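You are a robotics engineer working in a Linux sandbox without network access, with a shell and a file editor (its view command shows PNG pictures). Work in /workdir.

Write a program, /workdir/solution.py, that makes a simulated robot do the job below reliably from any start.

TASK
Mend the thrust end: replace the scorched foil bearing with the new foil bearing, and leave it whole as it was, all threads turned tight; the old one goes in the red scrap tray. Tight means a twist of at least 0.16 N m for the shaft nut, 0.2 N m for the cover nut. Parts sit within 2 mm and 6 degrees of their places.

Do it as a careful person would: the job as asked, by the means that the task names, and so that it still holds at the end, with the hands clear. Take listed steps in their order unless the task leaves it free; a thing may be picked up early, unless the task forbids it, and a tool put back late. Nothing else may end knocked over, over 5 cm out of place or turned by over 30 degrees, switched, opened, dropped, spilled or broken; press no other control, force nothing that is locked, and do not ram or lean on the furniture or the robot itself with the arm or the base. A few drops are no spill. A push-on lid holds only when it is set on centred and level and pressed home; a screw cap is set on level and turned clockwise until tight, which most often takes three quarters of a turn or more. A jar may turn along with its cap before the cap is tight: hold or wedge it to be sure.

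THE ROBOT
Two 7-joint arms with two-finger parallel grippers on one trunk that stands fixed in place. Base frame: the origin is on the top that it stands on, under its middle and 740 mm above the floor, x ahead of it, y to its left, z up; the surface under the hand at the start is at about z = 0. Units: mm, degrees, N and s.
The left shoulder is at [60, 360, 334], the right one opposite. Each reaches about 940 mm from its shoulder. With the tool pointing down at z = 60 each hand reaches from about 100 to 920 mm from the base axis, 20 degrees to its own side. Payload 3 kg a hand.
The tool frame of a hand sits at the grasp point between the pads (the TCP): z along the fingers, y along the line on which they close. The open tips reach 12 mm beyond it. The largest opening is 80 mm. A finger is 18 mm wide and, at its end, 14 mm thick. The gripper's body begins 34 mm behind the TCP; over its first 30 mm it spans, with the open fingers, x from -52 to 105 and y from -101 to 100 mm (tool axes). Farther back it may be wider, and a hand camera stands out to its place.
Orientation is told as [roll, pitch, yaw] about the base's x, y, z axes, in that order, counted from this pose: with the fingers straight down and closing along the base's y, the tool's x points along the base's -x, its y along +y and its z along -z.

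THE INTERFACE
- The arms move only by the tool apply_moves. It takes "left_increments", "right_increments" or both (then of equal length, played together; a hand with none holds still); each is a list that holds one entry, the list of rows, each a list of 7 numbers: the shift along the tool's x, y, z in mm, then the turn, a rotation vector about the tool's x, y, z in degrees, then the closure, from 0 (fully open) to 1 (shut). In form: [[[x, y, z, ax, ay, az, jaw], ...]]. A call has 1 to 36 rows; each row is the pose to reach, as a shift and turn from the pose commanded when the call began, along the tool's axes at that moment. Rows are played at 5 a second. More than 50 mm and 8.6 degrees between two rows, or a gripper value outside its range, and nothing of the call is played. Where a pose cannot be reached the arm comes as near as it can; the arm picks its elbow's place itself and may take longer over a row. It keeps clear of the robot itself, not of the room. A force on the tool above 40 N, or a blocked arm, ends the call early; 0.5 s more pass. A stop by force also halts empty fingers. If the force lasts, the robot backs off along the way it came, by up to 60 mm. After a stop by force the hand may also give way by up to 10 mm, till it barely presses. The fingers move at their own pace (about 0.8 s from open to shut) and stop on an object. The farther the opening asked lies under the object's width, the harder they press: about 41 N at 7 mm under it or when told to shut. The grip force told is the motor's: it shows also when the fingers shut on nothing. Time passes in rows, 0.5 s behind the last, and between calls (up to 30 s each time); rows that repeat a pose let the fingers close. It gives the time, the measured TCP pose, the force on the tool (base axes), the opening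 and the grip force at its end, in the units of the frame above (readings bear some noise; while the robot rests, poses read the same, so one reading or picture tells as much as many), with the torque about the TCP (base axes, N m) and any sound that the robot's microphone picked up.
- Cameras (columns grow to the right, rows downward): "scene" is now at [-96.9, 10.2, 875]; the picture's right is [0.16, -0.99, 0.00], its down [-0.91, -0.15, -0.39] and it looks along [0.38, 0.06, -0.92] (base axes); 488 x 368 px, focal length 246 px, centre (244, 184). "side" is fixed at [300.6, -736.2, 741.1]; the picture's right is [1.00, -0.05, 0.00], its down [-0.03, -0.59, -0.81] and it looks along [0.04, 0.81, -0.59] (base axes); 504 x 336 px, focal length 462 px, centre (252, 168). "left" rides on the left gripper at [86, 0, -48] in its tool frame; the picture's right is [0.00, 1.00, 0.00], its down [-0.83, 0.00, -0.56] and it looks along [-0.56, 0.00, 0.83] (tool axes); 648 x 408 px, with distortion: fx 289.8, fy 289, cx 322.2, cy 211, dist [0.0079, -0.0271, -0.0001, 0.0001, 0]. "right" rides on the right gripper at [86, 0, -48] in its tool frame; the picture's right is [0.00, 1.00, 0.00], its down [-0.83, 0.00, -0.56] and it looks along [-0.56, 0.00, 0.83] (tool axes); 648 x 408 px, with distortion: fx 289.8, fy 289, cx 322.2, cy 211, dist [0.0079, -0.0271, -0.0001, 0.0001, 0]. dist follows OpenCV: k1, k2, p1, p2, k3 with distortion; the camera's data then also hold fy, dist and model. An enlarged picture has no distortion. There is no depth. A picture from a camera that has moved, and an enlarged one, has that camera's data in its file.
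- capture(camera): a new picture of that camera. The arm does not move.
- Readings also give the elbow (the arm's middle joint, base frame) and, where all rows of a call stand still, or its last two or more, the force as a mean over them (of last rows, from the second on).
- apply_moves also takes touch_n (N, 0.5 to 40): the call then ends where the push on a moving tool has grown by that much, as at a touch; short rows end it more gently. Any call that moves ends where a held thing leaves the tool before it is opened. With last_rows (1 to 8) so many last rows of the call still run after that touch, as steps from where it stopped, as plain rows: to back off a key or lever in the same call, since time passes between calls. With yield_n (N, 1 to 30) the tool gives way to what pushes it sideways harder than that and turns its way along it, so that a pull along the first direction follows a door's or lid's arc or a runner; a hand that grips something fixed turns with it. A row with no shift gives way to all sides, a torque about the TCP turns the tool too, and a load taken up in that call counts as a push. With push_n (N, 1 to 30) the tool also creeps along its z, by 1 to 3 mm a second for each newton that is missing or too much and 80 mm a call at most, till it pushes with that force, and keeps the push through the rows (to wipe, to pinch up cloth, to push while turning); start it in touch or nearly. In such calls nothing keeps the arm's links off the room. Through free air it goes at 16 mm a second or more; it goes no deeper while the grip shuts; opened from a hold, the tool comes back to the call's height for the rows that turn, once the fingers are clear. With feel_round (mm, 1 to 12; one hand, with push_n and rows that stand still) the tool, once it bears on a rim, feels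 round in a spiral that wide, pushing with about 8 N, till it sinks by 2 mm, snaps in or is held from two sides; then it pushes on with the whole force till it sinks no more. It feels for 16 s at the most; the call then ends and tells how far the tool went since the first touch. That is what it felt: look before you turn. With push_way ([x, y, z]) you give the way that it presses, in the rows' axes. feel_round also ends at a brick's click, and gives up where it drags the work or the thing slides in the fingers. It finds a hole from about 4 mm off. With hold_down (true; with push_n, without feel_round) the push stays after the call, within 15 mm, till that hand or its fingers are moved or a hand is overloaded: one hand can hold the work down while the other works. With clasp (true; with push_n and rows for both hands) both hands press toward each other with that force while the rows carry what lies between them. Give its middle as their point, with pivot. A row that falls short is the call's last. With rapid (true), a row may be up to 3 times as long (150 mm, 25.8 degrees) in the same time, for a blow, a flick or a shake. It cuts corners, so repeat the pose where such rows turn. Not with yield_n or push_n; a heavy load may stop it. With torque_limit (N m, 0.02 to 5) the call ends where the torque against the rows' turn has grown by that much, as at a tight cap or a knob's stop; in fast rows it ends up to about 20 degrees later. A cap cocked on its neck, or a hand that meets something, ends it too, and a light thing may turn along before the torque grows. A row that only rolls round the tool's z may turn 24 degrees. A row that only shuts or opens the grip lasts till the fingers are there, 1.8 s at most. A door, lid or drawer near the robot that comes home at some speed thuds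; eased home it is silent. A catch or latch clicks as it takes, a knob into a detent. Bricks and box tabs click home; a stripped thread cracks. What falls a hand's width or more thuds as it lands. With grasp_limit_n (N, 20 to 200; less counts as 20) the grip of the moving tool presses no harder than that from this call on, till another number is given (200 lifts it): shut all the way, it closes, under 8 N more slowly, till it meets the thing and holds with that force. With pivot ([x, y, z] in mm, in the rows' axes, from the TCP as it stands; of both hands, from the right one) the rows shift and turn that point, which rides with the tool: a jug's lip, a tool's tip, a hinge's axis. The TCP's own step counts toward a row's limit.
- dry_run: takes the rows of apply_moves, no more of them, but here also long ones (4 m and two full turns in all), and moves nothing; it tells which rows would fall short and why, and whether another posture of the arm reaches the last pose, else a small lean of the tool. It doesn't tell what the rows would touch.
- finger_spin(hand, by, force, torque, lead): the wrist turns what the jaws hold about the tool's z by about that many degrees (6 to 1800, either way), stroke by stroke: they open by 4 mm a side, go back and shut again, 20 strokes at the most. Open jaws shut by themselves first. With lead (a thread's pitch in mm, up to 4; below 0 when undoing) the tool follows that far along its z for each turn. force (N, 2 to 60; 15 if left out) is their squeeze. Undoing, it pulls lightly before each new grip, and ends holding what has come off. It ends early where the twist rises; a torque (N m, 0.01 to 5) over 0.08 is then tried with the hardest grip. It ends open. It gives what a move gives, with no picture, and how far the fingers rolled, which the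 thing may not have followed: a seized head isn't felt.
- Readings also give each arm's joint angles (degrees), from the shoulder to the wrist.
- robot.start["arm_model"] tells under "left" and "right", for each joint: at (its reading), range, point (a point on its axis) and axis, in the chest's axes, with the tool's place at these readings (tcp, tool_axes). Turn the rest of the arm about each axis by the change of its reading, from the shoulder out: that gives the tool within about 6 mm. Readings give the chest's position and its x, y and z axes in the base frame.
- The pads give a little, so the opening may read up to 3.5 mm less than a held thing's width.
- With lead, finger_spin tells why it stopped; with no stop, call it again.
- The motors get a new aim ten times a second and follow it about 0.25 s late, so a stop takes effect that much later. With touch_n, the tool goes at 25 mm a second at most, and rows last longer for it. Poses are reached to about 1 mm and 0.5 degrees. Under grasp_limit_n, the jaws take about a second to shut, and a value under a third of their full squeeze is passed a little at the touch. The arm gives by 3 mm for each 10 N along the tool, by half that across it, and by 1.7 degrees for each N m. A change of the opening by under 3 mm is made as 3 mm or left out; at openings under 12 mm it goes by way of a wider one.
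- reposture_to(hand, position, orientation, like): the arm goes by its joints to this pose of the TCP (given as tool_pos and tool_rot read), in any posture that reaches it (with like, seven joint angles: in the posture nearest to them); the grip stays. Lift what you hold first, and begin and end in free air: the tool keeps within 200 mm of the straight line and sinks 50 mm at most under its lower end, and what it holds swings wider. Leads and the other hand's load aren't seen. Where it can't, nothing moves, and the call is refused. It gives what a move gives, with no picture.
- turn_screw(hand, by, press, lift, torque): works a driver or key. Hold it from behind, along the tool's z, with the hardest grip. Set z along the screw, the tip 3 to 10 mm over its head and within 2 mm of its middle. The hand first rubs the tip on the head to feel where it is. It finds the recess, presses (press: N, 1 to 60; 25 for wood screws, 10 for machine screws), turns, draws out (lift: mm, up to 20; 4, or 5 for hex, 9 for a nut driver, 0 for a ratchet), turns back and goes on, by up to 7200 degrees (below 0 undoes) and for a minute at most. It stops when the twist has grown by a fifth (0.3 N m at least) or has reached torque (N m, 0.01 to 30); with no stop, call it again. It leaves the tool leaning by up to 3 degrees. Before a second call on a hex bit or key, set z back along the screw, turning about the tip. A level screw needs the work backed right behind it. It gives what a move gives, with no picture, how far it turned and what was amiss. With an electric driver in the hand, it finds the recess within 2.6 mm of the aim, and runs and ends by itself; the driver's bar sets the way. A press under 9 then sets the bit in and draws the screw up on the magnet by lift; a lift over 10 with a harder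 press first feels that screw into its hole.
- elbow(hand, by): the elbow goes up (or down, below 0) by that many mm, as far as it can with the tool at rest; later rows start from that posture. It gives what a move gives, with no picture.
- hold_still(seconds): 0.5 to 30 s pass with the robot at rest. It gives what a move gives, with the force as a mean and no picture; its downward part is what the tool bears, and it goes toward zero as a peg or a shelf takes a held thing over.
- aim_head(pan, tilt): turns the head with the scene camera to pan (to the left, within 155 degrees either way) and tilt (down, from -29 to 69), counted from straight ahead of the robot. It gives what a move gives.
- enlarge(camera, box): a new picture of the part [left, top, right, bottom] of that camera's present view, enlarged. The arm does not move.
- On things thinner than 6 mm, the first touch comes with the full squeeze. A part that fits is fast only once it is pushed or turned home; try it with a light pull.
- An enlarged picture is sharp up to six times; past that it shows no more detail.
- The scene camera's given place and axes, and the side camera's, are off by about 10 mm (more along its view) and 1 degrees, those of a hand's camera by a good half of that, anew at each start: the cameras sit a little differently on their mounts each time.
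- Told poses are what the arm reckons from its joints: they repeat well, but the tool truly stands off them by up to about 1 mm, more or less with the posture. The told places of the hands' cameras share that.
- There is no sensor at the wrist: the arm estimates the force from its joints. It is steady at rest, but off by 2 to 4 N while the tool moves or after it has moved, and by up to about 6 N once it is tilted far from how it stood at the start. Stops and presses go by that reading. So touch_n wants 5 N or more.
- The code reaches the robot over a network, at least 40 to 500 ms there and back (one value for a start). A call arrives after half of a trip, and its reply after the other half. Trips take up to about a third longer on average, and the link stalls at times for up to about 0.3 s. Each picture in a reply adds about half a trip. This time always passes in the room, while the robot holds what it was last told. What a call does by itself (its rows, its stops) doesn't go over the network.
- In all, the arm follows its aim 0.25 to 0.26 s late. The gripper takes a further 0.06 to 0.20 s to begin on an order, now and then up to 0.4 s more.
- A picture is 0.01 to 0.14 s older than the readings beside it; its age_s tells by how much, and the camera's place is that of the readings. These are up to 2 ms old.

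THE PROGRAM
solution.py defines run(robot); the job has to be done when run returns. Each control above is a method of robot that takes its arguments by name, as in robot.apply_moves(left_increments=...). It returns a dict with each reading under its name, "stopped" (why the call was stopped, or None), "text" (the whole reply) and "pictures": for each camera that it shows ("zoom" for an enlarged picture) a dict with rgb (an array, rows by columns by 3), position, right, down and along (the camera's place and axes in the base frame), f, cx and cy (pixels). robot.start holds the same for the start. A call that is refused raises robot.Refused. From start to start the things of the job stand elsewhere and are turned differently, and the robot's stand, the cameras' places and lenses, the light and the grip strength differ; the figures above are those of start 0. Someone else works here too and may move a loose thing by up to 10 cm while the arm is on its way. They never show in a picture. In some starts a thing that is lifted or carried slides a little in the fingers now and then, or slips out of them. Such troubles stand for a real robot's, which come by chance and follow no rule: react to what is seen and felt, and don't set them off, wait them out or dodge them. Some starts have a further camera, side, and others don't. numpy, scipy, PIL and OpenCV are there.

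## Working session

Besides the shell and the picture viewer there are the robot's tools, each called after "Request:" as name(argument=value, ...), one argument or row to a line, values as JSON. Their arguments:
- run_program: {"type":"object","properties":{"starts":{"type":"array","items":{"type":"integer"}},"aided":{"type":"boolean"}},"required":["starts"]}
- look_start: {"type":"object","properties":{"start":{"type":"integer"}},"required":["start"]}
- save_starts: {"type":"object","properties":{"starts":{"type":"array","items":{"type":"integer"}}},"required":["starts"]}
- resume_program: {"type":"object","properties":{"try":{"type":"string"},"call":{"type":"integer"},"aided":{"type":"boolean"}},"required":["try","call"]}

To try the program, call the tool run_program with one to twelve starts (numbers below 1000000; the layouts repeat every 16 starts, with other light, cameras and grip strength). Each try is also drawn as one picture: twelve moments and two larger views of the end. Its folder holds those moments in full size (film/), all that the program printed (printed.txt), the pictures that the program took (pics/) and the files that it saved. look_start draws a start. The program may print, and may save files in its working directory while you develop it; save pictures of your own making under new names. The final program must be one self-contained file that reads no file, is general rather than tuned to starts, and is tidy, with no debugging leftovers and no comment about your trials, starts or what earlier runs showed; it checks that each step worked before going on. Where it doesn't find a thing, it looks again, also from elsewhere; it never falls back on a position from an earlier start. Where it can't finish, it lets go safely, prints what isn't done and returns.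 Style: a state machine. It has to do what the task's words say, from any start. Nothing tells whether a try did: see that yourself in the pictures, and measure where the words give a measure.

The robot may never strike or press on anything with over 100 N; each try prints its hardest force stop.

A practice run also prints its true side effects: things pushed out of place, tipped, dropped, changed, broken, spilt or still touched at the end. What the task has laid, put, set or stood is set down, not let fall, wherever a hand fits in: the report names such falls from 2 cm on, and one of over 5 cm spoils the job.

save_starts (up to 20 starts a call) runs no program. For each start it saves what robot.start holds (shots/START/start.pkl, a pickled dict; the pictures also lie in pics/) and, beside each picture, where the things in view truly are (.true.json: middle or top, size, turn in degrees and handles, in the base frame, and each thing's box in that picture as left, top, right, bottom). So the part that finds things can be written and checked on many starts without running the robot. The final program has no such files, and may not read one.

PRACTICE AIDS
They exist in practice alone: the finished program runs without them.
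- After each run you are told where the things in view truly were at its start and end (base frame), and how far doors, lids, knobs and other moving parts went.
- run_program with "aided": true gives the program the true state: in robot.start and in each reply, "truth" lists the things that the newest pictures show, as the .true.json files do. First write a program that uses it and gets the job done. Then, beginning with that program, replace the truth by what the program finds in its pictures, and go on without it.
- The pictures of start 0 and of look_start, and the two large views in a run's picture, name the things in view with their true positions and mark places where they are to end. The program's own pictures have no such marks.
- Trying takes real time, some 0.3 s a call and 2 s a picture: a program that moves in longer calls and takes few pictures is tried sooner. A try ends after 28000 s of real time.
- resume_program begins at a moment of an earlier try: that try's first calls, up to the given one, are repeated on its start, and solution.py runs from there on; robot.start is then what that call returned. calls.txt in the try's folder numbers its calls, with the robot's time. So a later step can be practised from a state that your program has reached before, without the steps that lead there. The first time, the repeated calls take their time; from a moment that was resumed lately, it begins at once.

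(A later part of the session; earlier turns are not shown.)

```bash
cd /workdir; sed -n 1,330p dev/src/60_job.py
```

```text
# ------------------------------------------------------------------ the job

SURVEY_POSES = [pose_at((420, -300, 420), 0), pose_at((420, -300, 420), 100), pose_at((560, -40, 400), 180),
                pose_at((420, 60, 420), 190), pose_at((380, 200, 420), -45)]
FURTHER_POSES = [pose_at((380, 200, 400), 120), pose_at((330, -60, 400), 160),
                 pose_at((580, -150, 400), 60), pose_at((400, -520, 400), -90)]
FIXTURE_TOP = 152.0
STUD_SIDESTEP = 40.0        # yaw from the line of the studs at which the hand passes between them
MOST_STROKES = 24
MOST_TROUBLES = 5           # for one step on one part
MOST_STEPS = 150


class State(Enum):
    SURVEY = auto()
    CALIBRATE = auto()
    MAP = auto()
    PLAN = auto()
    UNSCREW = auto()
    LIFT_OFF = auto()
    STOW = auto()
    SCRAP = auto()
    FETCH = auto()
    SEAT = auto()
    TIGHTEN = auto()
    SEARCH = auto()
    INSPECT = auto()
    RECOVER = auto()
    GIVE_UP = auto()
    RETIRE = auto()
    DONE = auto()


class Job:
    """The state machine. Each state is a method that returns the next state, or raises Trouble.

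    The right arm does the work; the left one only fetches or scraps where the right one can't reach.
    """

    def __init__(self, robot):
        self.robot = robot
        self.right, self.left = self.arms = Arm(robot, "right"), Arm(robot, "left")
        self.nuts = [Part(f"{side} cover nut", COVER_NUT, (x, 0, 128), STUD_TOP, 14.5, 25, 34, twist=0.2)
                     for side, x in (("right", STUD_OFFSET), ("left", -STUD_OFFSET))]
        self.cover = Part("cover", COVER, (0, 0, 70), 97, 73, 25.5, 42)
        self.shaft_nut = Part("shaft nut", SHAFT_NUT, (0, 0, 104), SHAFT_TOP, 14.5, 25, 34, twist=0.16)
        self.runner = Part("runner", RUNNER, (0, 0, 84), SHAFT_TOP, 20.5, 23.5, 40)
        self.old = Part("scorched bearing", OLD_BEARING, (0, 0, 54), SHAFT_TOP, 30.5, 49, 62)
        self.new = Part("new bearing", NEW_BEARING, (0, 0, 54), SHAFT_TOP, 30.5, 49, 62, status=LOST)
        self.strip_order = [*self.nuts, self.cover, self.shaft_nut, self.runner, self.old]
        self.build_order = [self.new, self.runner, self.shaft_nut, self.cover, *self.nuts]
        self.room = Room(self.arms, robot.start["pictures"]["scene"]["position"], [*self.strip_order, self.new])
        self.arm, self.scrapper, self.part = self.right, self.right, None
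        self.views, self.outlooks = [], SURVEY_POSES + FURTHER_POSES
        self.cover_places = []
        self.troubles, self.resume = Counter(), State.SURVEY

    def run(self):
        state = State.SURVEY
        for _ in range(MOST_STEPS):
            if state is State.DONE:
                return
            state = self.step(state)
        self.step(self.step(State.GIVE_UP))

    def step(self, state):
        try:
            return getattr(self, state.name.lower())()
        except (Trouble, self.robot.Refused) as trouble:
            print(f"{state.name.lower()}{f' ({self.part.name})' if self.part else ''}: {trouble}")
            if state in (State.GIVE_UP, State.RETIRE):
                return State.RETIRE if state is State.GIVE_UP else State.DONE
            if state is not State.RECOVER:
                self.resume = state if state in (State.SURVEY, State.CALIBRATE, State.MAP) else State.PLAN
            self.troubles[state, self.part] += 1
            return State.RECOVER if self.troubles[state, self.part] < MOST_TROUBLES else State.GIVE_UP

    # ---- states: finding things

    def survey(self):
        self.use(self.right)
        self.look_round(len(SURVEY_POSES))
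        self.cover_places = spot(self.views, COVER, HOUSING_TOP)
        if not self.cover_places:
            raise Trouble("the thrust end is not in sight")
        return State.CALIBRATE

    def calibrate(self):
        if not self.cover_places:
            return State.SURVEY
        arm, place = self.arm, self.cover_places.pop(0)
        self.room.survey(self.views)
        self.travel(pose_at(place + 220 * UP, arm.middle_yaw(place)))
        frame, score = fit([arm.look(place + 60 * UP, 110)], COVER, Frame(place, turn(-90 * UP)), [28, 28, 0, 0, 0, 90])
        if score < FAIR_MATCH:
            raise Trouble("what was spotted is not the cover")
        fixture = frame @ Frame(-self.cover.seat)
        features = [(part.shape, Frame(part.seat)) for part in (self.cover, *self.nuts)]
        self.room.fixture = self.calibrate_on(fixture, features, 135, 85)
        for part in self.strip_order:
            part.frame = self.seat_of(part)
        self.views = [view.remounted(arm.mount) for view in self.views]
        return State.MAP

    def map(self):
        if self.troubles[State.MAP, None]:
            self.look_round(2)
        self.room.tray = self.tray_in(self.views)
        if self.room.tray is None:
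            raise Trouble("the red scrap tray is not in sight")
        for place in spot(self.views, NEW_BEARING):
            frame, score = fit(self.showing(self.views, place), NEW_BEARING, Frame(place), [10, 10, 0, 0, 0, 0])
            if score > FAIR_MATCH:
                self.new.frame, self.new.status = frame, LOOSE
                self.room.survey(self.views)
                return State.PLAN
        raise Trouble("the new bearing is not in sight")

    def search(self):
        part, arm = self.part, self.use(self.right)
        arm.set_opening(part.opening)
        place = part.frame.place * [1, 1, 0]
        if gap(place, self.seat_of(part).place) < 40 and self.find_on_post(part):
            return State.PLAN
        near = [pose_at(place + 280 * UP + 90 * direction(yaw + 180), yaw)
                for yaw in arm.middle_yaw(place) + np.array([0.0, 120, -120])]
        for pose in near + SURVEY_POSES + FURTHER_POSES:
            if arm.reaches(self.room.route(arm, pose)):
                self.travel(pose)
                if self.pick_out(part, arm.look()):
                    return State.PLAN
        raise Trouble("it is nowhere to be seen")

    def plan(self):
        stripping = self.old.status in ON_POST
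        for self.part in self.room.parts:
            if self.part.status == LOST:
                return State.SEARCH
            if self.part.status == HELD:
                if self.part is self.old:
                    return State.SCRAP
                return State.STOW if stripping or self.arm is self.left or self.is_askew(self.part) else State.SEAT
        if stripping:
            for self.part in self.strip_order:
                if self.part.status in ON_POST:
                    return State.UNSCREW if self.part.twist else State.LIFT_OFF
                if gap(self.part.frame.place, self.room.fixture.place) < HOUSING_RADIUS + 10:
                    return State.FETCH
        for self.part in (self.old, *self.build_order):
            if self.part.status == LOOSE:
                return State.FETCH
            if self.part.status == PERCHED:
                return State.TIGHTEN if self.part.twist else State.LIFT_OFF
        return State.INSPECT

    # ---- states: taking apart

    def unscrew(self):
        nut, arm = self.part, self.use(self.right)
        first, last = self.straddle(nut, 1)
        lead, rise = (last - first) / 360 * THREAD_PITCH, np.inf
        for _ in range(MOST_STROKES):
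            foot = nut.frame.place[2]
            arm.roll(0, last, arm.aim[2] + lead)
            if not arm.holds(nut):
                raise Trouble(f"the fingers shut to {arm.width:.0f} mm")
            if (foot + lead > nut.rest - 0.6 or rise < 0.3 * lead) and self.pulls_free(nut):
                self.draw_off(nut, Frame((*nut.frame.place[:2], arm.pose[2] - nut.grip)))
                return State.PLAN
            arm.roll(nut.opening, first, foot + lead + nut.grip)
            rise = self.see_on_post(nut, foot + lead, 3) - foot
        raise Trouble("it does not come off")

    def lift_off(self):
        part, arm = self.part, self.use(self.right)
        place = part.frame.outward(part.grip * UP)
        poses = np.array([pose_at(place, yaw) for yaw in self.yaws_on_post(part)])
        pose = self.room.choose(arm, poses, 0, part.opening, FIXTURE_TOP)
        if pose is None:
            raise Trouble("the hand can't get at it")
        arm.set_opening(part.opening)
        self.travel(at_height(pose, max(pose[2] + 25, SHAFT_TOP + 22)))
        self.see_on_post(part, part.frame.place[2], 3)
        self.shut_on(part, at_height(pose, part.frame.place[2] + part.grip))
        self.draw_off(part, part.frame)
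        return State.PLAN

    def stow(self):
        part, arm = self.part, self.arm
        shared = self.arms if arm is self.left or part is self.old else [arm]
        for _, place in zip(range(12), self.room.free_spots(part, shared)):
            poses = self.placings(part, place, arm.stances(place)[:, 3])
            pose = self.room.choose(arm, poses, 0, part.opening, tries=3)
            if pose is not None:
                self.travel(at_height(pose, pose[2] + 90))
                if self.room.is_bare(arm.look(), place, part):
                    self.set_down(part, place)
                    return State.PLAN
        raise Trouble("there is no free place for it")

    def scrap(self):
        part, room = self.part, self.room
        pose = self.tray_pose(part)
        if pose is not None:
            self.travel(at_height(pose, pose[2] + 100))
            room.tray = self.find_tray()
            if gap(room.tray.place, self.arm.aim) > 45 or self.arm.aim[2] > pose[2] + 110:
                return State.SCRAP
            self.check_grip(part)
            pose = self.tray_pose(part)
        if pose is None:
            self.scrapper = self.left if self.arm is self.right else self.right
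            return State.STOW
        self.lower_and_let_go(part, pose, part.width + 8, 14)
        return State.PLAN

    # ---- states: building up

    def fetch(self):
        part = self.part
        first = self.scrapper if part is self.old else self.right
        for arm in (first, self.left if first is self.right else self.right):
            self.use(arm).set_opening(part.opening)
            pose = self.grasp_pose(part)
            if pose is not None:
                break
        else:
            raise Trouble("neither hand can get at it")
        if not arm.calibrated:
            part.frame = self.calibrate_on(part.frame, [(part.shape, Frame((0, 0, 0)))], part.shape.height, 70)
        views, planned = [], part.frame
        for height, span in ((90, 14), (25, 4)):
            self.travel(pose_at(part.frame.outward((part.grip + height) * UP), pose[3], pose[4:]))
            views.append(arm.look(part.frame.outward(part.shape.height * UP), part.shape.radius + span + 10))
            if not self.see_loose(part, views, span):
                return State.PLAN
            if gap(part.frame.place, planned.place) > 8:
                return State.FETCH
        pose = pose_at(part.frame.outward(part.grip * UP), pose[3], pose[4:])
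        arm.move(at_height(pose, arm.aim[2]))
        self.shut_on(part, pose)
        self.take_up(part, part.frame)
        arm.slide_to(arm.aim[2] + 15, 5)
        return State.PLAN

    def seat(self):
        part, arm = self.part, self.arm
        place = np.array([*self.seat_of(part).place[:2], part.rest])
        pose = self.room.choose(arm, self.placings(part, place, self.yaws_on_post(part)), 0, part.opening, FIXTURE_TOP)
        if pose is None:
            raise Trouble("the hand can't bring it to its post")
        self.travel(at_height(pose, pose[2] + max(part.entry, SHAFT_TOP) - part.rest + 16))
        self.check_grip(part)
        if self.is_askew(part):
            return State.STOW
        yaws = np.array([pose[3]]) if part.shape.is_round else self.yaws_on_post(part)
        poses = self.placings(part, place, yaws)
        pose = poses[abs(poses[:, 3] - arm.aim[3]).argmin()]
        arm.move(at_height(pose, arm.aim[2]), at_height(pose, pose[2] + part.entry - part.rest + 5))
        if (abs(arm.pose - arm.aim) > PLAY).any() or gap(arm.aim, pose) > 0.3:
            arm.move(at_height(pose, arm.aim[2]))
        self.push_home(part, pose[2])
        arm.load, part.status, part.frame = None, PERCHED, Frame(place, self.room.fixture.axes)
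        arm.set_opening(part.opening)
        if not part.twist:
            arm.slide_to(arm.aim[2] + 25, 8)
        if self.see_on_post(part, part.rest + 2, 6) > part.rest + 2.5:
            raise Trouble(f"it stands {part.frame.place[2] - part.rest:.1f} mm too high")
        return State.PLAN

    def tighten(self):
        nut, arm = self.part, self.use(self.right)
        first, last = self.straddle(nut, -1)
        lead, stalls = (first - last) / 360 * THREAD_PITCH, 0
        for _ in range(MOST_STROKES):
            foot = nut.frame.place[2]
            press = 2.0 if foot > nut.rest - 1.5 else 0.0
            arm.roll(0, last, arm.aim[2] - lead - press)
            twist = arm.twist
            if not arm.holds(nut):
                raise Trouble(f"the fingers shut to {arm.width:.0f} mm")
            arm.roll(nut.opening, first, max(foot - lead, nut.seat[2]) + nut.grip)
            twist -= arm.twist
            stalls = stalls + 1 if foot - self.see_on_post(nut, foot - lead, 3) < 0.5 * lead else 0
            if stalls and nut.frame.place[2] < nut.seat[2] + 1.5 and (twist > nut.twist or stalls > 2):
                nut.status = HOME
                return State.PLAN
            if stalls > 3:
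                print(f"the {nut.name} does not go down its thread")
                self.troubles[State.TIGHTEN, nut] += 1
                return State.UNSCREW if self.troubles[State.TIGHTEN, nut] < MOST_TROUBLES else State.GIVE_UP
        raise Trouble("it does not get tight")

    def inspect(self):
        arm, place = self.use(self.right), self.room.fixture.place
        self.part = None
        self.travel(pose_at(place + 240 * UP, self.room.fixture.yaw + 90))
        view = arm.look(place + 130 * UP, 80)
        for part in (self.cover, *self.nuts):
            frame, score = fit([view], part.shape, self.seat_of(part), [0, 1.2, 5, 0, 0, 0], arm.tool.axes)
            if score < FAIR_MATCH or abs(frame.place[2] - part.seat[2]) > 2:
                self.part = part
                raise Trouble("it is not seen in its seat")
        return State.RETIRE

    # ---- states: trouble and ending

    def recover(self):
        arm, part = self.arm, self.part
        arm.read(self.robot.hold_still(seconds=0.5))
        if arm.load is None or not arm.holds(arm.load):
            if arm.load is not None:
                part.frame, arm.load = Frame(arm.tool.place, part.frame.axes), None
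            if part is not None:
                part.status = LOST
                arm.set_opening(min(max(part.opening, arm.width + 6), WIDEST))
        self.rise()
        return self.resume

    def give_up(self):
        if self.arm.load is not None and self.arm.holds(self.arm.load):
            self.part = self.arm.load
            self.stow()
        return State.RETIRE

    def retire(self):
        undone = [f"the {part.name} is {part.status}" for part in self.build_order if part.status != HOME]
        if self.old.status != SCRAPPED:
            undone.insert(0, f"the {self.old.name} is {self.old.status}")
        print("Not done: " + "; ".join(undone) + "." if undone else "The bearing is replaced and all threads are tight.")
```

```bash
cd /workdir; sed -n '331,$p' dev/src/60_job.py; cat dev/tail.py dev/lg.sh dev/base.py dev/pic.py dev/ed.py
```

```text
        arm = self.arm
        if arm.load is not None and arm.holds(arm.load):
            arm.feel_down(arm.load.grip - 5, 2.5)
        arm.load = None
        arm.set_opening(min(max(arm.opening, arm.width + 8), WIDEST))
        self.rise(60)
        return State.DONE

    # ---- getting about

    def use(self, arm):
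        """Make this the working arm, with the other one parked out of its way."""
        other = self.left if arm is self.right else self.right
        if not other.parked:
            self.arm = other
            self.travel(other.rest)
        self.arm, arm.parked, other.parked = arm, False, True
        return arm

    def travel(self, pose):
        self.arm.move(*self.room.route(self.arm, pose))

    def rise(self, more=0.0):
        arm = self.arm
        arm.slide_to(max(self.room.clear_heights(arm, arm.aim[None])[0] + more, arm.aim[2] + 1), 12)

    def seat_of(self, part):
        return self.room.fixture @ Frame(part.seat)

    def yaws_on_post(self, part):
        """The yaws at which a part is brought to its post or taken from it."""
        middle = self.arm.middle_yaw(self.seat_of(part).place)
        if part.twist:
            return middle + np.arange(ROLL_RANGE, 0, -30)
        sidesteps = [0] if part is self.cover else [-STUD_SIDESTEP, STUD_SIDESTEP]
        yaws = self.room.fixture.yaw + lattice(180.0 * np.arange(-2, 4), sidesteps).sum(1)
        return yaws[abs(yaws - middle) < ROLL_RANGE]

    def placings(self, part, place, yaws, lean=0):
        """Tool poses that put the held part on a place, at each of the yaws, leaning towards the shoulder."""
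        tilt = turn(lean * direction(self.arm.azimuth(place) - 90))
        place = place + part.shape.radius * np.sin(np.radians(lean)) * UP
        return np.array([pose_of(Frame(place, tilt @ turn(yaw * UP)) @ part.in_hand.inverse(), yaw) for yaw in yaws])

    def tray_pose(self, part):
        """The best way to stand the held part in the tray: upright in its middle, else aside or leaning."""
        tray, poses, costs = self.room.tray, [], []
        for place in tray.outward(lattice([-25, 0, 25], [-22, 0, 22], [TRAY_FLOOR])):
            for lean in (0, 8, 16):
                poses.append(self.placings(part, place, self.arm.stances(place)[::2, 3], lean))
                costs.append(np.full(len(poses[-1]), gap(place, tray.place) + lean))
        return self.room.choose(self.arm, np.vstack(poses), np.concatenate(costs), part.width + 8, tries=60)

    def grasp_pose(self, part):
        """The best way to take a loose part: from straight above, else with the hand pitched."""
        for pitches in ((0,), (-12, 12, -22, 22, -32, 32)):
            poses = self.arm.stances(part.frame.outward(part.grip * UP), pitches)
            costs = gap(poses[:, 4:], (0, 0))
            if not part.shape.is_round:
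                costs += abs((poses[:, 3] - part.frame.yaw + 90) % 180 - 90)
            pose = self.room.choose(self.arm, poses, costs, part.opening, part.frame.place[2], without=part)
            if pose is not None:
                return pose
        return None

    # ---- looking

    def look_round(self, count):
        """Add wide views from the next outlooks."""
        arm = self.arm
        for pose in self.outlooks[:count]:
            if arm.reaches(self.room.route(arm, pose)):
                self.travel(pose)
                self.views.append(arm.look())
        self.outlooks = self.outlooks[count:] + self.outlooks[:count]

    def calibrate_on(self, anchor, features, top, radius):
        """Calibrate the hand's camera on things that stand round `anchor`; returns where that truly is."""
        arm, views = self.arm, []
        middle, target = arm.middle_yaw(anchor.place), anchor.outward(top * UP)
        for yaw, aside, height in ((130, 0, 120), (60, 45, 75), (0, 0, 135), (-60, -45, 75), (-130, 0, 100), (-20, 25, 60)):
            pose = pose_at(anchor.outward((aside, 0, top + height)), middle + yaw)
            pose[2] = max(pose[2], self.room.clear_heights(arm, pose[None])[0])
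            if arm.reaches(self.room.route(arm, pose)):
                self.travel(pose)
                views.append(arm.look(target, radius))
        mount, anchor, miss = calibrate(views, anchor, features, arm.mount)
        if miss > 0.4:
            raise Trouble("the views from the hand do not agree")
        arm.mount, arm.calibrated = mount, True
        return anchor

    @staticmethod
    def showing(views, place):
        """The two nearest views that show a place."""
        return sorted(views, key=lambda view: (not view.shows(place, 20), view.pixel_size(place)))[:2]

    def tray_in(self, views):
        """The tray's frame as these views show it, or None."""
        for place in spot(views, TRAY, count=2):
            near = self.showing(views, place)
            rough, _ = fit(near, TRAY, Frame(place), [40, 40, 0, 0, 0, 45])
            guesses = (rough @ Frame((0, 0, 0), turn(yaw * UP)) for yaw in (0, 90))
            frame, score = max((fit(near, TRAY, guess, [12, 12, 0, 0, 0, 6]) for guess in guesses), key=lambda f: f[1])
            if score > FAIR_MATCH:
                return frame
        return None

    def find_tray(self):
        """Look for the tray from here, then from the outlooks."""
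        view = self.arm.look()
        for _ in self.outlooks:
            tray = self.tray_in([view])
            if tray is not None:
                return tray
            self.look_round(1)
            view = self.views[-1]
        raise Trouble("the red scrap tray is not in sight")

    def find_on_post(self, part):
        """Look from two sides for a lost part anywhere on its post. True if it is there."""
        arm, seat, views = self.arm, self.seat_of(part), []
        reach = (part.entry - part.seat[2]) / 2 + 2
        guess = seat @ Frame((reach - 2) * UP)
        for aside in (-70, 70):
            self.travel(pose_at((*seat.place[:2], 205), arm.middle_yaw(seat.place) + aside))
            views.append(arm.look(guess.outward(part.shape.height * UP), part.shape.radius + reach))
        frame, score = fit(views, part.shape, guess, [8, 8, reach, 0, 0, 0])
        if score > 1.3 * FAIR_MATCH:
            self.note_on_post(part, frame if gap(frame.place, seat.place) > 2 else seat, frame.place[2])
        return score > 1.3 * FAIR_MATCH

    def see_on_post(self, part, foot, reach):
        """Measure and return the height of a part's foot on its post, which is within `reach` of `foot`."""
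        guess = Frame((*part.frame.place[:2], foot), part.frame.axes)
        view = self.arm.look(guess.outward(part.shape.height * UP), part.shape.radius + reach + 4)
        frame, score = fit([view], part.shape, guess, [0, 1.2, reach, 0, 0, 0], self.arm.tool.axes)
        if score < FAIR_MATCH:
            raise Trouble("it is not seen on its post")
        self.note_on_post(part, guess, frame.place[2])
        return frame.place[2]

    def note_on_post(self, part, frame, foot):
        part.frame = Frame((*frame.place[:2], foot), frame.axes)
        seated = np.linalg.norm(part.frame.place - self.seat_of(part).place) < 1.7
        part.status = HOME if seated and not part.twist else PERCHED

    def see_loose(self, part, views, span):
        """Note where the views show a loose part within `span` of its place; it is lost if they don't."""
        spin = 0 if part.shape.is_round else span
        frame, score = fit(views[-1:], part.shape, part.frame, [span, span, 0, 0, 0, spin])
        if score < FAIR_MATCH:
            print(f"the {part.name} is not where it was")
            part.status = LOST
            return False
        part.frame = frame
        in_tray = (abs(self.room.tray.inward(frame.place)[:2]) < TRAY_HALF - 10).all()
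        part.status = SCRAPPED if part is self.old and in_tray else LOOSE
        return True

    def pick_out(self, part, view):
        """Look closely at each place where a wide view hints at a lost part. True if it is found."""
        room, fixture = self.room, self.room.fixture
        free = np.ones(BENCH_SHAPE, bool)
        for other in room.parts:
            if other.status == LOOSE or (other.status in ON_POST and other.shape is part.shape):
                free &= gap(CELLS, other.frame.place) > 18
        on_housing = gap(CELLS, fixture.place) < HOUSING_RADIUS
        on_plate = (abs(fixture.inward(CELLS)[..., :2]) < PLATE_HALF).all(-1)
        in_tray = (abs(room.tray.inward(CELLS)[..., :2]) < TRAY_HALF).all(-1)
        supports = [(0, ~on_plate & ~in_tray), (TRAY_FLOOR, in_tray), (PLATE_TOP, on_plate & ~on_housing),
                    (HOUSING_TOP, on_housing)]
        if self.cover.status == HOME:
            supports.append((self.nuts[0].seat[2], on_housing))
        for support, where in supports:
            for place in spot([view], part.shape, support, free & where, 2):
                close = self.arm.look(place + part.shape.height * UP, part.shape.radius + 20)
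                spin = 0 if part.shape.is_round else 90
                frame, score = fit([close], part.shape, Frame(place), [14, 14, 0, 0, 0, spin])
                if score > 1.4 * FAIR_MATCH:
                    part.frame = frame
                    return self.see_loose(part, [close], 2)
        return False

    def check_grip(self, part):
        """See how the part sits in the fingers now."""
        arm = self.arm
        guess = arm.tool @ part.in_hand
        view = arm.look(guess.outward(part.shape.height * UP), part.shape.radius + 8)
        span = [4, 0.5, 6, 0, 10, 0 if part.shape.is_round else 6]
        frame, score = fit([view], part.shape, guess, span, arm.tool.axes)
        if score < FAIR_MATCH or not arm.holds(part):
            raise Trouble("it is not seen in the fingers")
        if Frame((0, 0, 0), guess.axes.T @ frame.axes).tilt < 2:
            frame, _ = fit([view], part.shape, guess, np.array(span) * [1, 1, 1, 1, 0, 1], arm.tool.axes)
        part.in_hand = arm.tool.inverse() @ frame

    @staticmethod
    def is_askew(part):
        return Frame((0, 0, 0), TOOL_DOWN @ part.in_hand.axes).tilt > 6

    # ---- handling

    def shut_on(self, part, pose):
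        """Go down round the part from right above it, and grip it."""
        arm = self.arm
        if arm.feel_down(pose[2], 2.5):
            raise Trouble("the fingers met something on the way down")
        arm.set_opening(0)
        if not arm.holds(part):
            raise Trouble(f"the fingers shut to {arm.width:.0f} mm")

    def take_up(self, part, frame):
        """Note that the gripped part, last seen at `frame`, goes with the hand from now on."""
        arm = self.arm
        yaw = arm.pose[3] if part.shape.is_round else frame.yaw + 180 * np.round((arm.pose[3] - frame.yaw) / 180)
        part.in_hand = arm.tool.inverse() @ Frame(frame.place, turn(yaw * UP))
        part.status, arm.load = HELD, part

    def draw_off(self, part, frame):
        """Pull a gripped part up its post until it is clear."""
        arm = self.arm
        self.take_up(part, frame)
        top = arm.aim[2] + max(part.entry, SHAFT_TOP) - frame.place[2] + 8
        if part is self.old:
            arm.slide_to(arm.aim[2] + 20)
        arm.slide_to(top, 5)
        if not arm.holds(part):
            raise Trouble("it stayed behind")

    def straddle(self, nut, sense):
        """Put the open fingers round a nut; returns the yaws between which to turn it (1: off, -1: on)."""
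        arm, place = self.arm, nut.frame.outward(nut.grip * UP)
        middle = arm.middle_yaw(place)
        if gap(arm.aim, place) > 3 or arm.aim[2] > place[2] + 8:
            arm.set_opening(nut.opening)
            self.travel(pose_at(place + 25 * UP, middle - 0.6 * sense * ROLL_RANGE))
            self.see_on_post(nut, nut.frame.place[2], 4)
            place = nut.frame.outward(nut.grip * UP)
            arm.move(pose_at(place + 23 * UP, arm.aim[3]))
            if arm.feel_down(place[2], 2.5):
                raise Trouble("the fingers met something on the way down")
        else:
            arm.move(pose_at(place, arm.aim[3]))
        ends = []
        for way in (-sense, sense):
            yaws = (middle + way * angle for angle in np.arange(ROLL_RANGE, 0, -30))
            ends.append(next((yaw for yaw in yaws if arm.reaches([pose_at(place, yaw)])), middle))
        if ends[0] == ends[1]:
            raise Trouble("the wrist can't turn there")
        arm.roll(nut.opening, ends[0], place[2])
        return ends

    def pulls_free(self, nut):
        """Try the gripped nut with a light pull."""
        arm = self.arm
        z, force = arm.aim[2], arm.force[2]
        arm.slide_to(z + 4.5)
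        if force - arm.force[2] < 6.5 and arm.pose[2] > z + 2 and arm.holds(nut):
            return True
        arm.slide_to(z)
        return False

    def push_home(self, part, z):
        """Lower the held part on its post until the tool is at height z and bears on it."""
        arm = self.arm
        for _ in range(3):
            touched = arm.feel_down(z - 6)
            if arm.pose[2] < z + 2:
                if not touched:
                    raise Trouble("it met nothing on its post")
                return
            arm.play([arm.aim] * 2, push_n=12, feel_round=3)
            if arm.pose[2] < z + 2:
                return
        raise Trouble(f"it catches {arm.pose[2] - z:.0f} mm above its seat")

    def set_down(self, part, place):
        yaw = self.arm.aim[3]
        self.check_grip(part)
        poses = self.placings(part, place, np.array([yaw]))
        self.lower_and_let_go(part, poses[0], part.opening, 8)

    def lower_and_let_go(self, part, pose, opening, feel):
        """Stand the held part down at a pose, feeling for the last `feel` mm, and see where it stays."""
        arm = self.arm
        self.travel(at_height(pose, pose[2] + feel))
        if not arm.feel_down(pose[2] - 12):
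            raise Trouble("it met nothing to stand on")
        frame = arm.tool @ part.in_hand
        floor = TRAY_FLOOR if gap(frame.place, self.room.tray.place) < TRAY_HALF[0] else 0
        arm.load, part.status, part.frame = None, LOOSE, Frame((*frame.place[:2], floor), turn(frame.yaw * UP))
        arm.set_opening(opening)
        arm.slide_to(arm.aim[2] + 50, 15)
        self.see_loose(part, [arm.look(part.frame.outward(part.shape.height * UP), part.shape.radius + 20)], 10)


def run(robot):
    Job(robot).run()


# ---- development only: logging
import pickle as _pickle, re as _re, time as _time, traceback as _tb
np.set_printoptions(precision=2, suppress=True, linewidth=200)
_LOG = open("log.txt", "w"); _T = {}
def _log(*a):
    print(*a, file=_LOG, flush=True)
class _Proxy:
    def __init__(s, robot):
        s._r = robot; s.start = robot.start; s.Refused = robot.Refused; s.n = 0; s.t = 0; s.job = None
        for t in robot.start.get("truth", []): _log("T0", t)
    def __getattr__(s, name):
        f = getattr(s._r, name)
        def call(**k):
            s.n += 1
            try: r = f(**k)
            except s.Refused as e:
                _log(s.n, name, "REFUSED", str(e)[:200]); raise
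            h = "left" if "left_increments" in k or k.get("camera") == "left" else "right"
            opts = {a: b for a, b in k.items() if "increments" not in a}
            rows = k.get(h + "_increments", [[]])[0]
            if name == "dry_run":
                _log(s.n, "dry", h[0], len(rows), "ok" if "every row" in r["text"] else r["text"][:200].replace("\n", " "))
            elif h + "_tool_pos" in r and name in ("apply_moves", "hold_still"):
                s.t = r["time_s"]
                ex = [l[:170] for l in r["text"].split("\n") if not _re.match(r"(time_s|left_|right_|chest|head pan|left joints|right joints|stops so far)", l)]
                _log(s.n, f"t={s.t}", h[0], f"n={len(rows)}", opts or "", "p", r[h + "_tool_pos"], r[h + "_tool_rot"], "F", r[h + "_contact_force"], "Tz", r[h + "_ft_torque"][2], "w", r[h + "_gripper_width"], "g", r[h + "_grip_force"], ex or "")
            else:
                _log(s.n, name, opts)
                part = s.job.part
                for t in r.get("truth", []):
                    _T[t["name"]] = t
                    if part and (part.name.split()[-1] in t["name"] and part.name.split()[-2:][0] in t["name"]):
                        _log("      truth", t["name"], t.get("centre"), t.get("foot_top_z"), "yaw", t["yaw"], "tilt", t.get("tilt"))
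            return r
        return call
_NAMES = {id(v): k for k, v in list(globals().items()) if isinstance(v, Shape)}
_fit = fit
def fit(views, shape, frame, span, axes=np.eye(3)):
    f, sc = _fit(views, shape, frame, span, axes)
    _log("      fit", _NAMES[id(shape)], f.place, f"yaw {f.yaw:.1f} tilt {f.tilt:.1f} score {sc:.2f} moved", (f.place - frame.place) @ axes, "span", list(span))
    return f, sc
_calibrate = calibrate
def calibrate(*a):
    m, f, miss = _calibrate(*a); _log("   CAL", m, f.place, f"{f.yaw:.2f} miss {miss:.2f}"); return m, f, miss
_move = Arm.move
def _mv(s, *g):
    _move(s, *g); _log("      err", s.pose - g[-1], "aim", s.aim - g[-1])
Arm.move = _mv
_step = Job.step
def _st(s, state):
    if state is not State.PLAN: _log("==", state.name, s.part.name if s.part else "", "t", s.robot.t, "real", round(_time.time() - s.t0))
    return _step(s, state)
Job.step = _st
_print = print
def print(*a, **k):
    _print(*a, **k)
    if "file" not in k: _log("!!", *a)
def run(robot):
    p = _Proxy(robot); job = p.job = Job(p); job.t0 = _time.time()
    try: job.run()
    except Exception:
        print(_tb.format_exc()[-900:])
    _print("t", p.t, "real", round(_time.time() - job.t0), "calls", p.n)
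    _pickle.dump(dict(bare=job.room.bare, unknown=job.room.unknown.astype(np.int16), mount=job.right.mount), open("room.pkl", "wb"))
#!/bin/bash
# usage: lg.sh rundir fromcall tocall
awk -v a=$2 -v b=$3 '/^[0-9]+ /{n=$1} n>=a && n<=b' /workdir/runs/$1*/log.txt | grep -v "^T0\|   err \| dry . [0-9]* ok" | sed -e "s/{'camera': 'right', 'box': .*//" -e 's/, / /g' -e 's/ span .*//' -e 's/stopped in row/row/; s/(right hand): //; s/the force on the tool changed by as much.*/TOUCH/; s/; the commanded pose.*//' -e 's/  */ /g' | cut -c1-${4:-170}
import pickle, json, glob, sys, time, os
import numpy as np
np.set_printoptions(precision=2,suppress=True,linewidth=170)
for _f in sorted(glob.glob('/workdir/dev/src/*.py')): exec(compile(open(_f).read(),_f,'exec'))
def loadpic(path):
    d=json.load(open(path+'.json')); d['rgb']=cv2.imread(path+'.png')[:,:,::-1].copy(); return d
def toolof(pic):
    A=np.column_stack([pic[k] for k in('right','down','along')]); M=np.array([[0,1,0],[-.8264,0,-.5632],[-.5632,0,.8264]]).T
    R=Rotation.from_matrix(A@M.T).as_matrix(); return Frame(np.array(pic['position'])-R@[86,0,-48],R)
def draw(view,items,scale=1):
    im=cv2.resize(view.rgb[:,:,::-1].copy(),None,fx=scale,fy=scale)
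    for shape,fr in items:
        for p in view.project(shape.outline(fr,view)[0]): cv2.circle(im,tuple(int(c) for c in np.round(((p+.5)*scale-.5)*16)),14,(255,0,255),-1,cv2.LINE_AA,4)
    return im
def sheet(ims,cols,name='a.png',W=None):
    W=W or 1920//cols; H=int(W*411/648); o=[]
    for i in ims:
        k=min(W/i.shape[1],H/i.shape[0]); i=cv2.resize(i,None,fx=k,fy=k,interpolation=cv2.INTER_AREA); b=np.zeros((H,W,3),np.uint8); b[:i.shape[0],:i.shape[1]]=i[:H,:W]; o.append(b)
    while len(o)%cols: o.append(np.zeros_like(o[0]))
    cv2.imwrite('/workdir/pics/'+name,np.vstack([np.hstack(o[r:r+cols]) for r in range(0,len(o),cols)]))
import sys,glob,re,subprocess,os
def files(run):
    d=glob.glob(f'/workdir/runs/{run}*')[0]
    n=[int(l.split()[0]) for l in open(d+'/log.txt') if re.match(r'\d+ (capture|enlarge)',l)]
    f=sorted((x for x in glob.glob(d+'/pics/*.png') if not os.path.basename(x).startswith('000')),key=lambda x:int(os.path.basename(x).split('_')[0]))
    return dict(zip(n,f))
if __name__=='__main__':
    out=[]
    for a in sys.argv[1:]:
        if '_' in a: m=files(a)
        else: out.append(m[min(k for k in m if k>=int(a))])
    if os.path.exists('/workdir/pics/a.png'): os.remove('/workdir/pics/a.png')
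    subprocess.run(['python','/workdir/dev/mont.py','a.png',str(min(3,len(out))),'480',*out])
def sub(f,old,new,count=1):
    p='/workdir/dev/src/'+f; s=open(p).read(); assert s.count(old)>=1,(f,old); assert count!=1 or s.count(old)==1,('ambiguous',old); open(p,'w').write(s.replace(old,new))
def between(f,a,b,new):
    p='/workdir/dev/src/'+f; s=open(p).read(); i=s.index(a); j=s.index(b,i+1); open(p,'w').write(s[:i]+new+s[j:])
J='60_job.py';R='50_room.py';A='40_arm.py';S='20_shapes.py';B='30_bench.py';V='10_view.py'
```

```bash
cd /workdir; ls; ls dev runs
```

```text
dev
pics
runs
shots
solution.py
start0
dev:
base.py
build.sh
cal0.pkl
cal1.pkl
e1.py
e10.py
e11.py
e12.py
e2.py
e3.py
e4.py
e5.py
e6.py
e7.py
e8.py
e9.py
ed.py
lg.sh
mk.sh
mont.py
pic.py
src
sumup.py
t1.py
t2.py
t3.py
t4.py
t5.py
t6.py
t7.py
t8.py
t9.py
tail.py
tight.py
xlib.py
ylib.py

runs:
002_start1
003_start0
004_start0
005_start0
006_start0
007_start0
008_start0
009_start0
010_start0
011_start0
012_start0
013_start0
014_start0
014_start1
014_start2
015_start0
015_start11
015_start13
015_start14
015_start15
015_start6
015_start7
015_start8
017_start0
018_start18
018_start20
018_start21
018_start22
018_start23
018_start27
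018_start28
018_start29
018_start30
018_start31
019_start0
020_start1
020_start2
020_start3
020_start4
020_start5
020_start6
020_start7
020_start8
```

```bash
cd /workdir; grep "^T0" runs/020_start8/log.txt | cut -c1-420; dev/lg.sh 020_start8 350 400 200
```

```text
T0 {'name': 'new foil bearing', 'centre': [255.0, -188.0, 15.0], 'size': [50.0, 50.0, 30.0], 'yaw': 33.0, 'tilt': 0, 'foot_top_z': [0.0, 30.0]}
T0 {'name': 'thrust cover', 'centre': [260.0, -30.0, 110.0], 'size': [132.0, 70.0, 80.0], 'yaw': -90.0, 'tilt': 0, 'foot_top_z': [70.0, 150.0]}
T0 {'name': 'cover nut', 'centre': [260.0, 23.0, 135.0], 'size': [26.0, 26.0, 15.0], 'yaw': -90.0, 'tilt': 0, 'foot_top_z': [128.0, 143.0]}
T0 {'name': 'cover nut', 'centre': [260.0, -83.0, 135.0], 'size': [26.0, 26.0, 15.0], 'yaw': -90.0, 'tilt': 0, 'foot_top_z': [128.0, 143.0]}
T0 {'name': 'thrust scrap', 'top': [250.0, 290.0, 4.0], 'size': [124.0, 114.0], 'yaw': -90.0}
T0 {'name': 'leaflet', 'centre': [561.0, -31.0, 133.0], 'size': [420.0, 193.0, 265.0], 'yaw': -86.0, 'tilt': 0, 'foot_top_z': [0.0, 265.0]}
350 enlarge 
 truth thrust cover [260.0 -30.0 110.0] [70.0 150.0] yaw 90.0 tilt 0
 truth cover nut [229.0 117.0 8.0] [0.0 15.0] yaw 90.0 tilt 0
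 truth cover nut [310.0 109.0 8.0] [0.0 15.0] yaw 31.0 tilt 0
 fit COVER [259.99 -30.15 69.64] yaw -89.8 tilt 0.0 score 0.49 moved [0. 0.19 2.36]
== FETCH right cover nut t 706.9 real 796
351 t=708.3 r n=2 p [259.6 -29.5 168.1] [0.0 -0.1 90.3] F [-1.9 -1.6 -2.7] Tz -0.03 w 34.0 g 0.1 
353 t=713.3 r n=21 p [311.0 109.5 103.9] [0.0 -0.2 -143.4] F [0.8 0.9 -0.8] Tz -0.09 w 34.0 g 0.1 
354 enlarge 
 truth cover nut [229.0 117.0 8.0] [0.0 15.0] yaw 90.0 tilt 0
 truth cover nut [310.0 109.0 8.0] [0.0 15.0] yaw 31.0 tilt 0
 fit COVER_NUT [310.58 109.41 0. ] yaw -113.2 tilt 0.0 score 0.48 moved [-0.03 -0.41 0. ]
355 t=714.9 r n=4 p [310.1 109.6 39.4] [0.0 -0.2 -142.9] F [0.3 0.6 -0.2] Tz 0.13 w 34.0 g 0.1 
356 enlarge 
 truth cover nut [229.0 117.0 8.0] [0.0 15.0] yaw 90.0 tilt 0
 truth cover nut [310.0 109.0 8.0] [0.0 15.0] yaw 31.0 tilt 0
 fit COVER_NUT [310.9 109.55 0. ] yaw -113.2 tilt 0.0 score 0.49 moved [0.32 0.14 0. ]
357 t=716.2 r n=2 p [311.4 109.2 39.4] [0.0 -0.2 -143.0] F [-0.5 -0.2 -1.0] Tz -0.01 w 34.0 g 0.2 
358 t=718.8 r n=10 {'touch_n': 8} p [311.5 109.5 14.8] [0.0 -0.2 -143.0] F [-0.9 -1.1 -0.7] Tz -0.08 w 34.0 g 0.1 
359 t=720.0 r n=2 p [311.5 109.5 14.8] [0.0 -0.2 -143.0] F [-0.9 -1.4 -0.7] Tz -0.07 w 25.0 g 44.9 
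360 t=721.4 r n=4 p [311.0 109.5 29.3] [0.0 -0.2 -143.0] F [-0.7 0.4 -0.2] Tz -0.11 w 25.0 g 45.0 
== SEAT right cover nut t 721.4 real 808
362 t=725.7 r n=17 p [260.3 -83.5 176.9] [-0.1 0.0 -141.1] F [-1.4 -0.3 -0.6] Tz 0.12 w 25.0 g 44.7 
363 enlarge 
 truth cover nut [229.0 117.0 8.0] [0.0 15.0] yaw 90.0 tilt 0
 truth cover nut [260.0 -84.0 170.0] [162.0 177.0] yaw 33.0 tilt 0
 fit COVER_NUT [262.56 -82.11 156.93] yaw -141.1 tilt 8.9 score 0.20 moved [3.03 0.77 5.17]
== STOW right cover nut t 725.7 real 815
365 t=731.0 r n=21 p [308.9 115.6 109.5] [0.0 8.9 107.0] F [-1.2 0.9 -2.0] Tz -0.04 w 25.0 g 44.9 
366 capture {'camera': 'right'}
 truth cover nut [229.0 117.0 8.0] [0.0 15.0] yaw 90.0 tilt 0
 truth cover nut [309.0 115.0 103.0] [93.0 112.0] yaw -79.0 tilt 9
367 enlarge 
 truth cover nut [229.0 117.0 8.0] [0.0 15.0] yaw 90.0 tilt 0
 truth cover nut [309.0 115.0 103.0] [93.0 112.0] yaw -79.0 tilt 9
 fit COVER_NUT [310.02 110.43 89.58] yaw 107.0 tilt 0.5 score 0.15 moved [-0.51 0.07 0.52]
!! stow (right cover nut): it is not seen in the fingers
== RECOVER right cover nut t 731.0 real 823
368 t=732.5 r n=0 {'seconds': 0.5} p [308.9 115.6 109.5] [0.0 8.9 107.0] F [-1.0 0.9 -2.0] Tz -0.04 w 25.0 g 45.5 
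369 t=733.5 r n=2 p [308.9 115.5 110.3] [0.0 8.9 107.0] F [-0.6 1.1 -2.3] Tz -0.08 w 25.0 g 45.0 
== STOW right cover nut t 733.5 real 826
371 t=734.9 r n=3 p [309.0 115.7 109.2] [0.0 8.9 107.0] F [0.1 0.5 -1.1] Tz -0.04 w 25.0 g 45.2 
372 capture {'camera': 'right'}
 truth cover nut [229.0 117.0 8.0] [0.0 15.0] yaw 90.0 tilt 0
 truth cover nut [309.0 115.0 102.0] [92.0 112.0] yaw -79.0 tilt 9
373 enlarge 
 truth cover nut [229.0 117.0 8.0] [0.0 15.0] yaw 90.0 tilt 0
 truth cover nut [309.0 115.0 102.0] [93.0 112.0] yaw -79.0 tilt 9
 fit COVER_NUT [309.86 110.77 89.05] yaw 107.0 tilt 0.3 score 0.14 moved [-0.84 0.25 0.7 ]
!! stow (right cover nut): it is not seen in the fingers
== RECOVER right cover nut t 734.9 real 829
374 t=736.4 r n=0 {'seconds': 0.5} p [308.9 115.7 109.2] [0.0 8.9 107.0] F [0.0 0.4 -1.1] Tz -0.07 w 25.0 g 44.6 
375 t=737.5 r n=2 p [309.1 115.6 110.1] [0.0 8.9 107.0] F [-0.6 0.3 -1.1] Tz -0.23 w 25.0 g 45.1 
== STOW right cover nut t 737.5 real 832
377 t=738.8 r n=3 p [309.0 115.4 108.7] [0.0 8.9 107.0] F [-1.2 0.3 -0.6] Tz -0.12 w 25.0 g 45.3 
378 capture {'camera': 'right'}
 truth cover nut [229.0 117.0 8.0] [0.0 15.0] yaw 90.0 tilt 0
 truth cover nut [309.0 115.0 102.0] [92.0 112.0] yaw -79.0 tilt 9
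379 enlarge 
 truth cover nut [229.0 117.0 8.0] [0.0 15.0] yaw 90.0 tilt 0
 truth cover nut [309.0 115.0 102.0] [92.0 112.0] yaw -79.0 tilt 9
 fit COVER_NUT [309.85 110.18 88.8 ] yaw 107.0 tilt 0.3 score 0.15 moved [-0.54 0.34 0.49]
!! stow (right cover nut): it is not seen in the fingers
== RECOVER right cover nut t 738.8 real 835
380 t=740.4 r n=0 {'seconds': 0.5} p [308.9 115.4 108.7] [0.0 8.9 107.0] F [-1.1 0.2 -0.5] Tz -0.12 w 25.0 g 45.1 
381 t=741.4 r n=2 p [308.9 115.5 109.7] [0.0 8.9 107.0] F [-0.9 0.2 -0.4] Tz -0.03 w 25.0 g 45.2 
== STOW right cover nut t 741.4 real 838
383 t=742.7 r n=3 p [308.9 115.5 109.7] [0.0 8.9 107.0] F [-1.0 0.2 -0.4] Tz -0.01 w 25.0 g 45.2 
384 capture {'camera': 'right'}
 truth cover nut [229.0 117.0 8.0] [0.0 15.0] yaw 90.0 tilt 0
 truth cover nut [309.0 115.0 103.0] [93.0 112.0] yaw -79.0 tilt 9
385 enlarge 
 truth cover nut [229.0 117.0 8.0] [0.0 15.0] yaw 90.0 tilt 0
 truth cover nut [309.0 115.0 103.0] [93.0 112.0] yaw -79.0 tilt 9
 fit COVER_NUT [309.32 111.64 88.86] yaw 107.0 tilt 1.0 score 0.14 moved [-2.09 0.36 1.2 ]
!! stow (right cover nut): it is not seen in the fingers
== RECOVER right cover nut t 742.7 real 841
386 t=744.3 r n=0 {'seconds': 0.5} p [308.9 115.5 109.7] [0.0 8.9 107.0] F [-1.0 0.2 -0.3] Tz -0.03 w 25.0 g 45.0 
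387 t=745.3 r n=2 p [308.9 115.3 110.4] [0.0 8.9 107.0] F [-0.6 0.5 -1.6] Tz -0.09 w 25.0 g 44.8 
== STOW right cover nut t 745.3 real 843
389 t=746.7 r n=3 p [307.8 115.7 109.3] [0.0 8.9 107.0] F [-0.3 -0.5 -1.0] Tz 0.0 w 25.0 g 45.1 
390 capture {'camera': 'right'}
 truth cover nut [229.0 117.0 8.0] [0.0 15.0] yaw 90.0 tilt 0
 truth cover nut [308.0 115.0 102.0] [93.0 112.0] yaw -79.0 tilt 9
391 enlarge 
 truth cover nut [229.0 117.0 8.0] [0.0 15.0] yaw 90.0 tilt 0
 truth cover nut [308.0 115.0 102.0] [93.0 112.0] yaw -79.0 tilt 9
 fit COVER_NUT [308.27 111.75 88.47] yaw 107.0 tilt 0.8 score 0.14 moved [-1.98 0.33 1.21]
!! stow (right cover nut): it is not seen in the fingers
== GIVE_UP right cover nut t 746.7 real 846
393 t=748.5 r n=3 p [308.9 115.3 109.2] [0.0 8.9 107.0] F [-2.2 0.5 -1.6] Tz 0.0 w 25.0 g 45.5 
394 capture {'camera': 'right'}
 truth cover nut [229.0 117.0 8.0] [0.0 15.0] yaw 90.0 tilt 0
 truth cover nut [309.0 115.0 102.0] [93.0 112.0] yaw -79.0 tilt 9
395 enlarge 
 truth cover nut [229.0 117.0 8.0] [0.0 15.0] yaw 90.0 tilt 0
 truth cover nut [309.0 115.0 102.0] [93.0 112.0] yaw -79.0 tilt 9
 fit COVER_NUT [309.94 110.22 89.15] yaw 107.0 tilt 1.4 score 0.15 moved [-0.63 0.12 0.64]
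!! give_up (right cover nut): it is not seen in the fingers
== RETIRE right cover nut t 748.5 real 849
!! Not done: the right cover nut is in the hand; the left cover nut is lying loose.
396 t=756.7 r n=36 {'touch_n': 8} p [308.8 115.6 19.8] [0.0 8.9 107.0] F [-0.7 2.2 -0.8] Tz -0.11 w 25.0 g 44.5 
397 t=758.2 r n=4 {'touch_n': 8} p [309.1 115.9 15.8] [0.0 8.9 107.0] F [-2.4 1.8 0.5] Tz -0.03 w 25.0 g 45.3 ["row 4 TOUCH
398 t=759.4 r n=2 p [309.0 115.4 15.2] [0.0 8.9 107.0] F [-1.9 1.5 -0.5] Tz 0.0 w 33.0 g 0.0 
399 t=761.6 r n=8 p [308.9 115.2 90.9] [0.0 8.9 107.0] F [-1.7 2.0 0.3] Tz -0.06 w 33.0 g 0.0 
```

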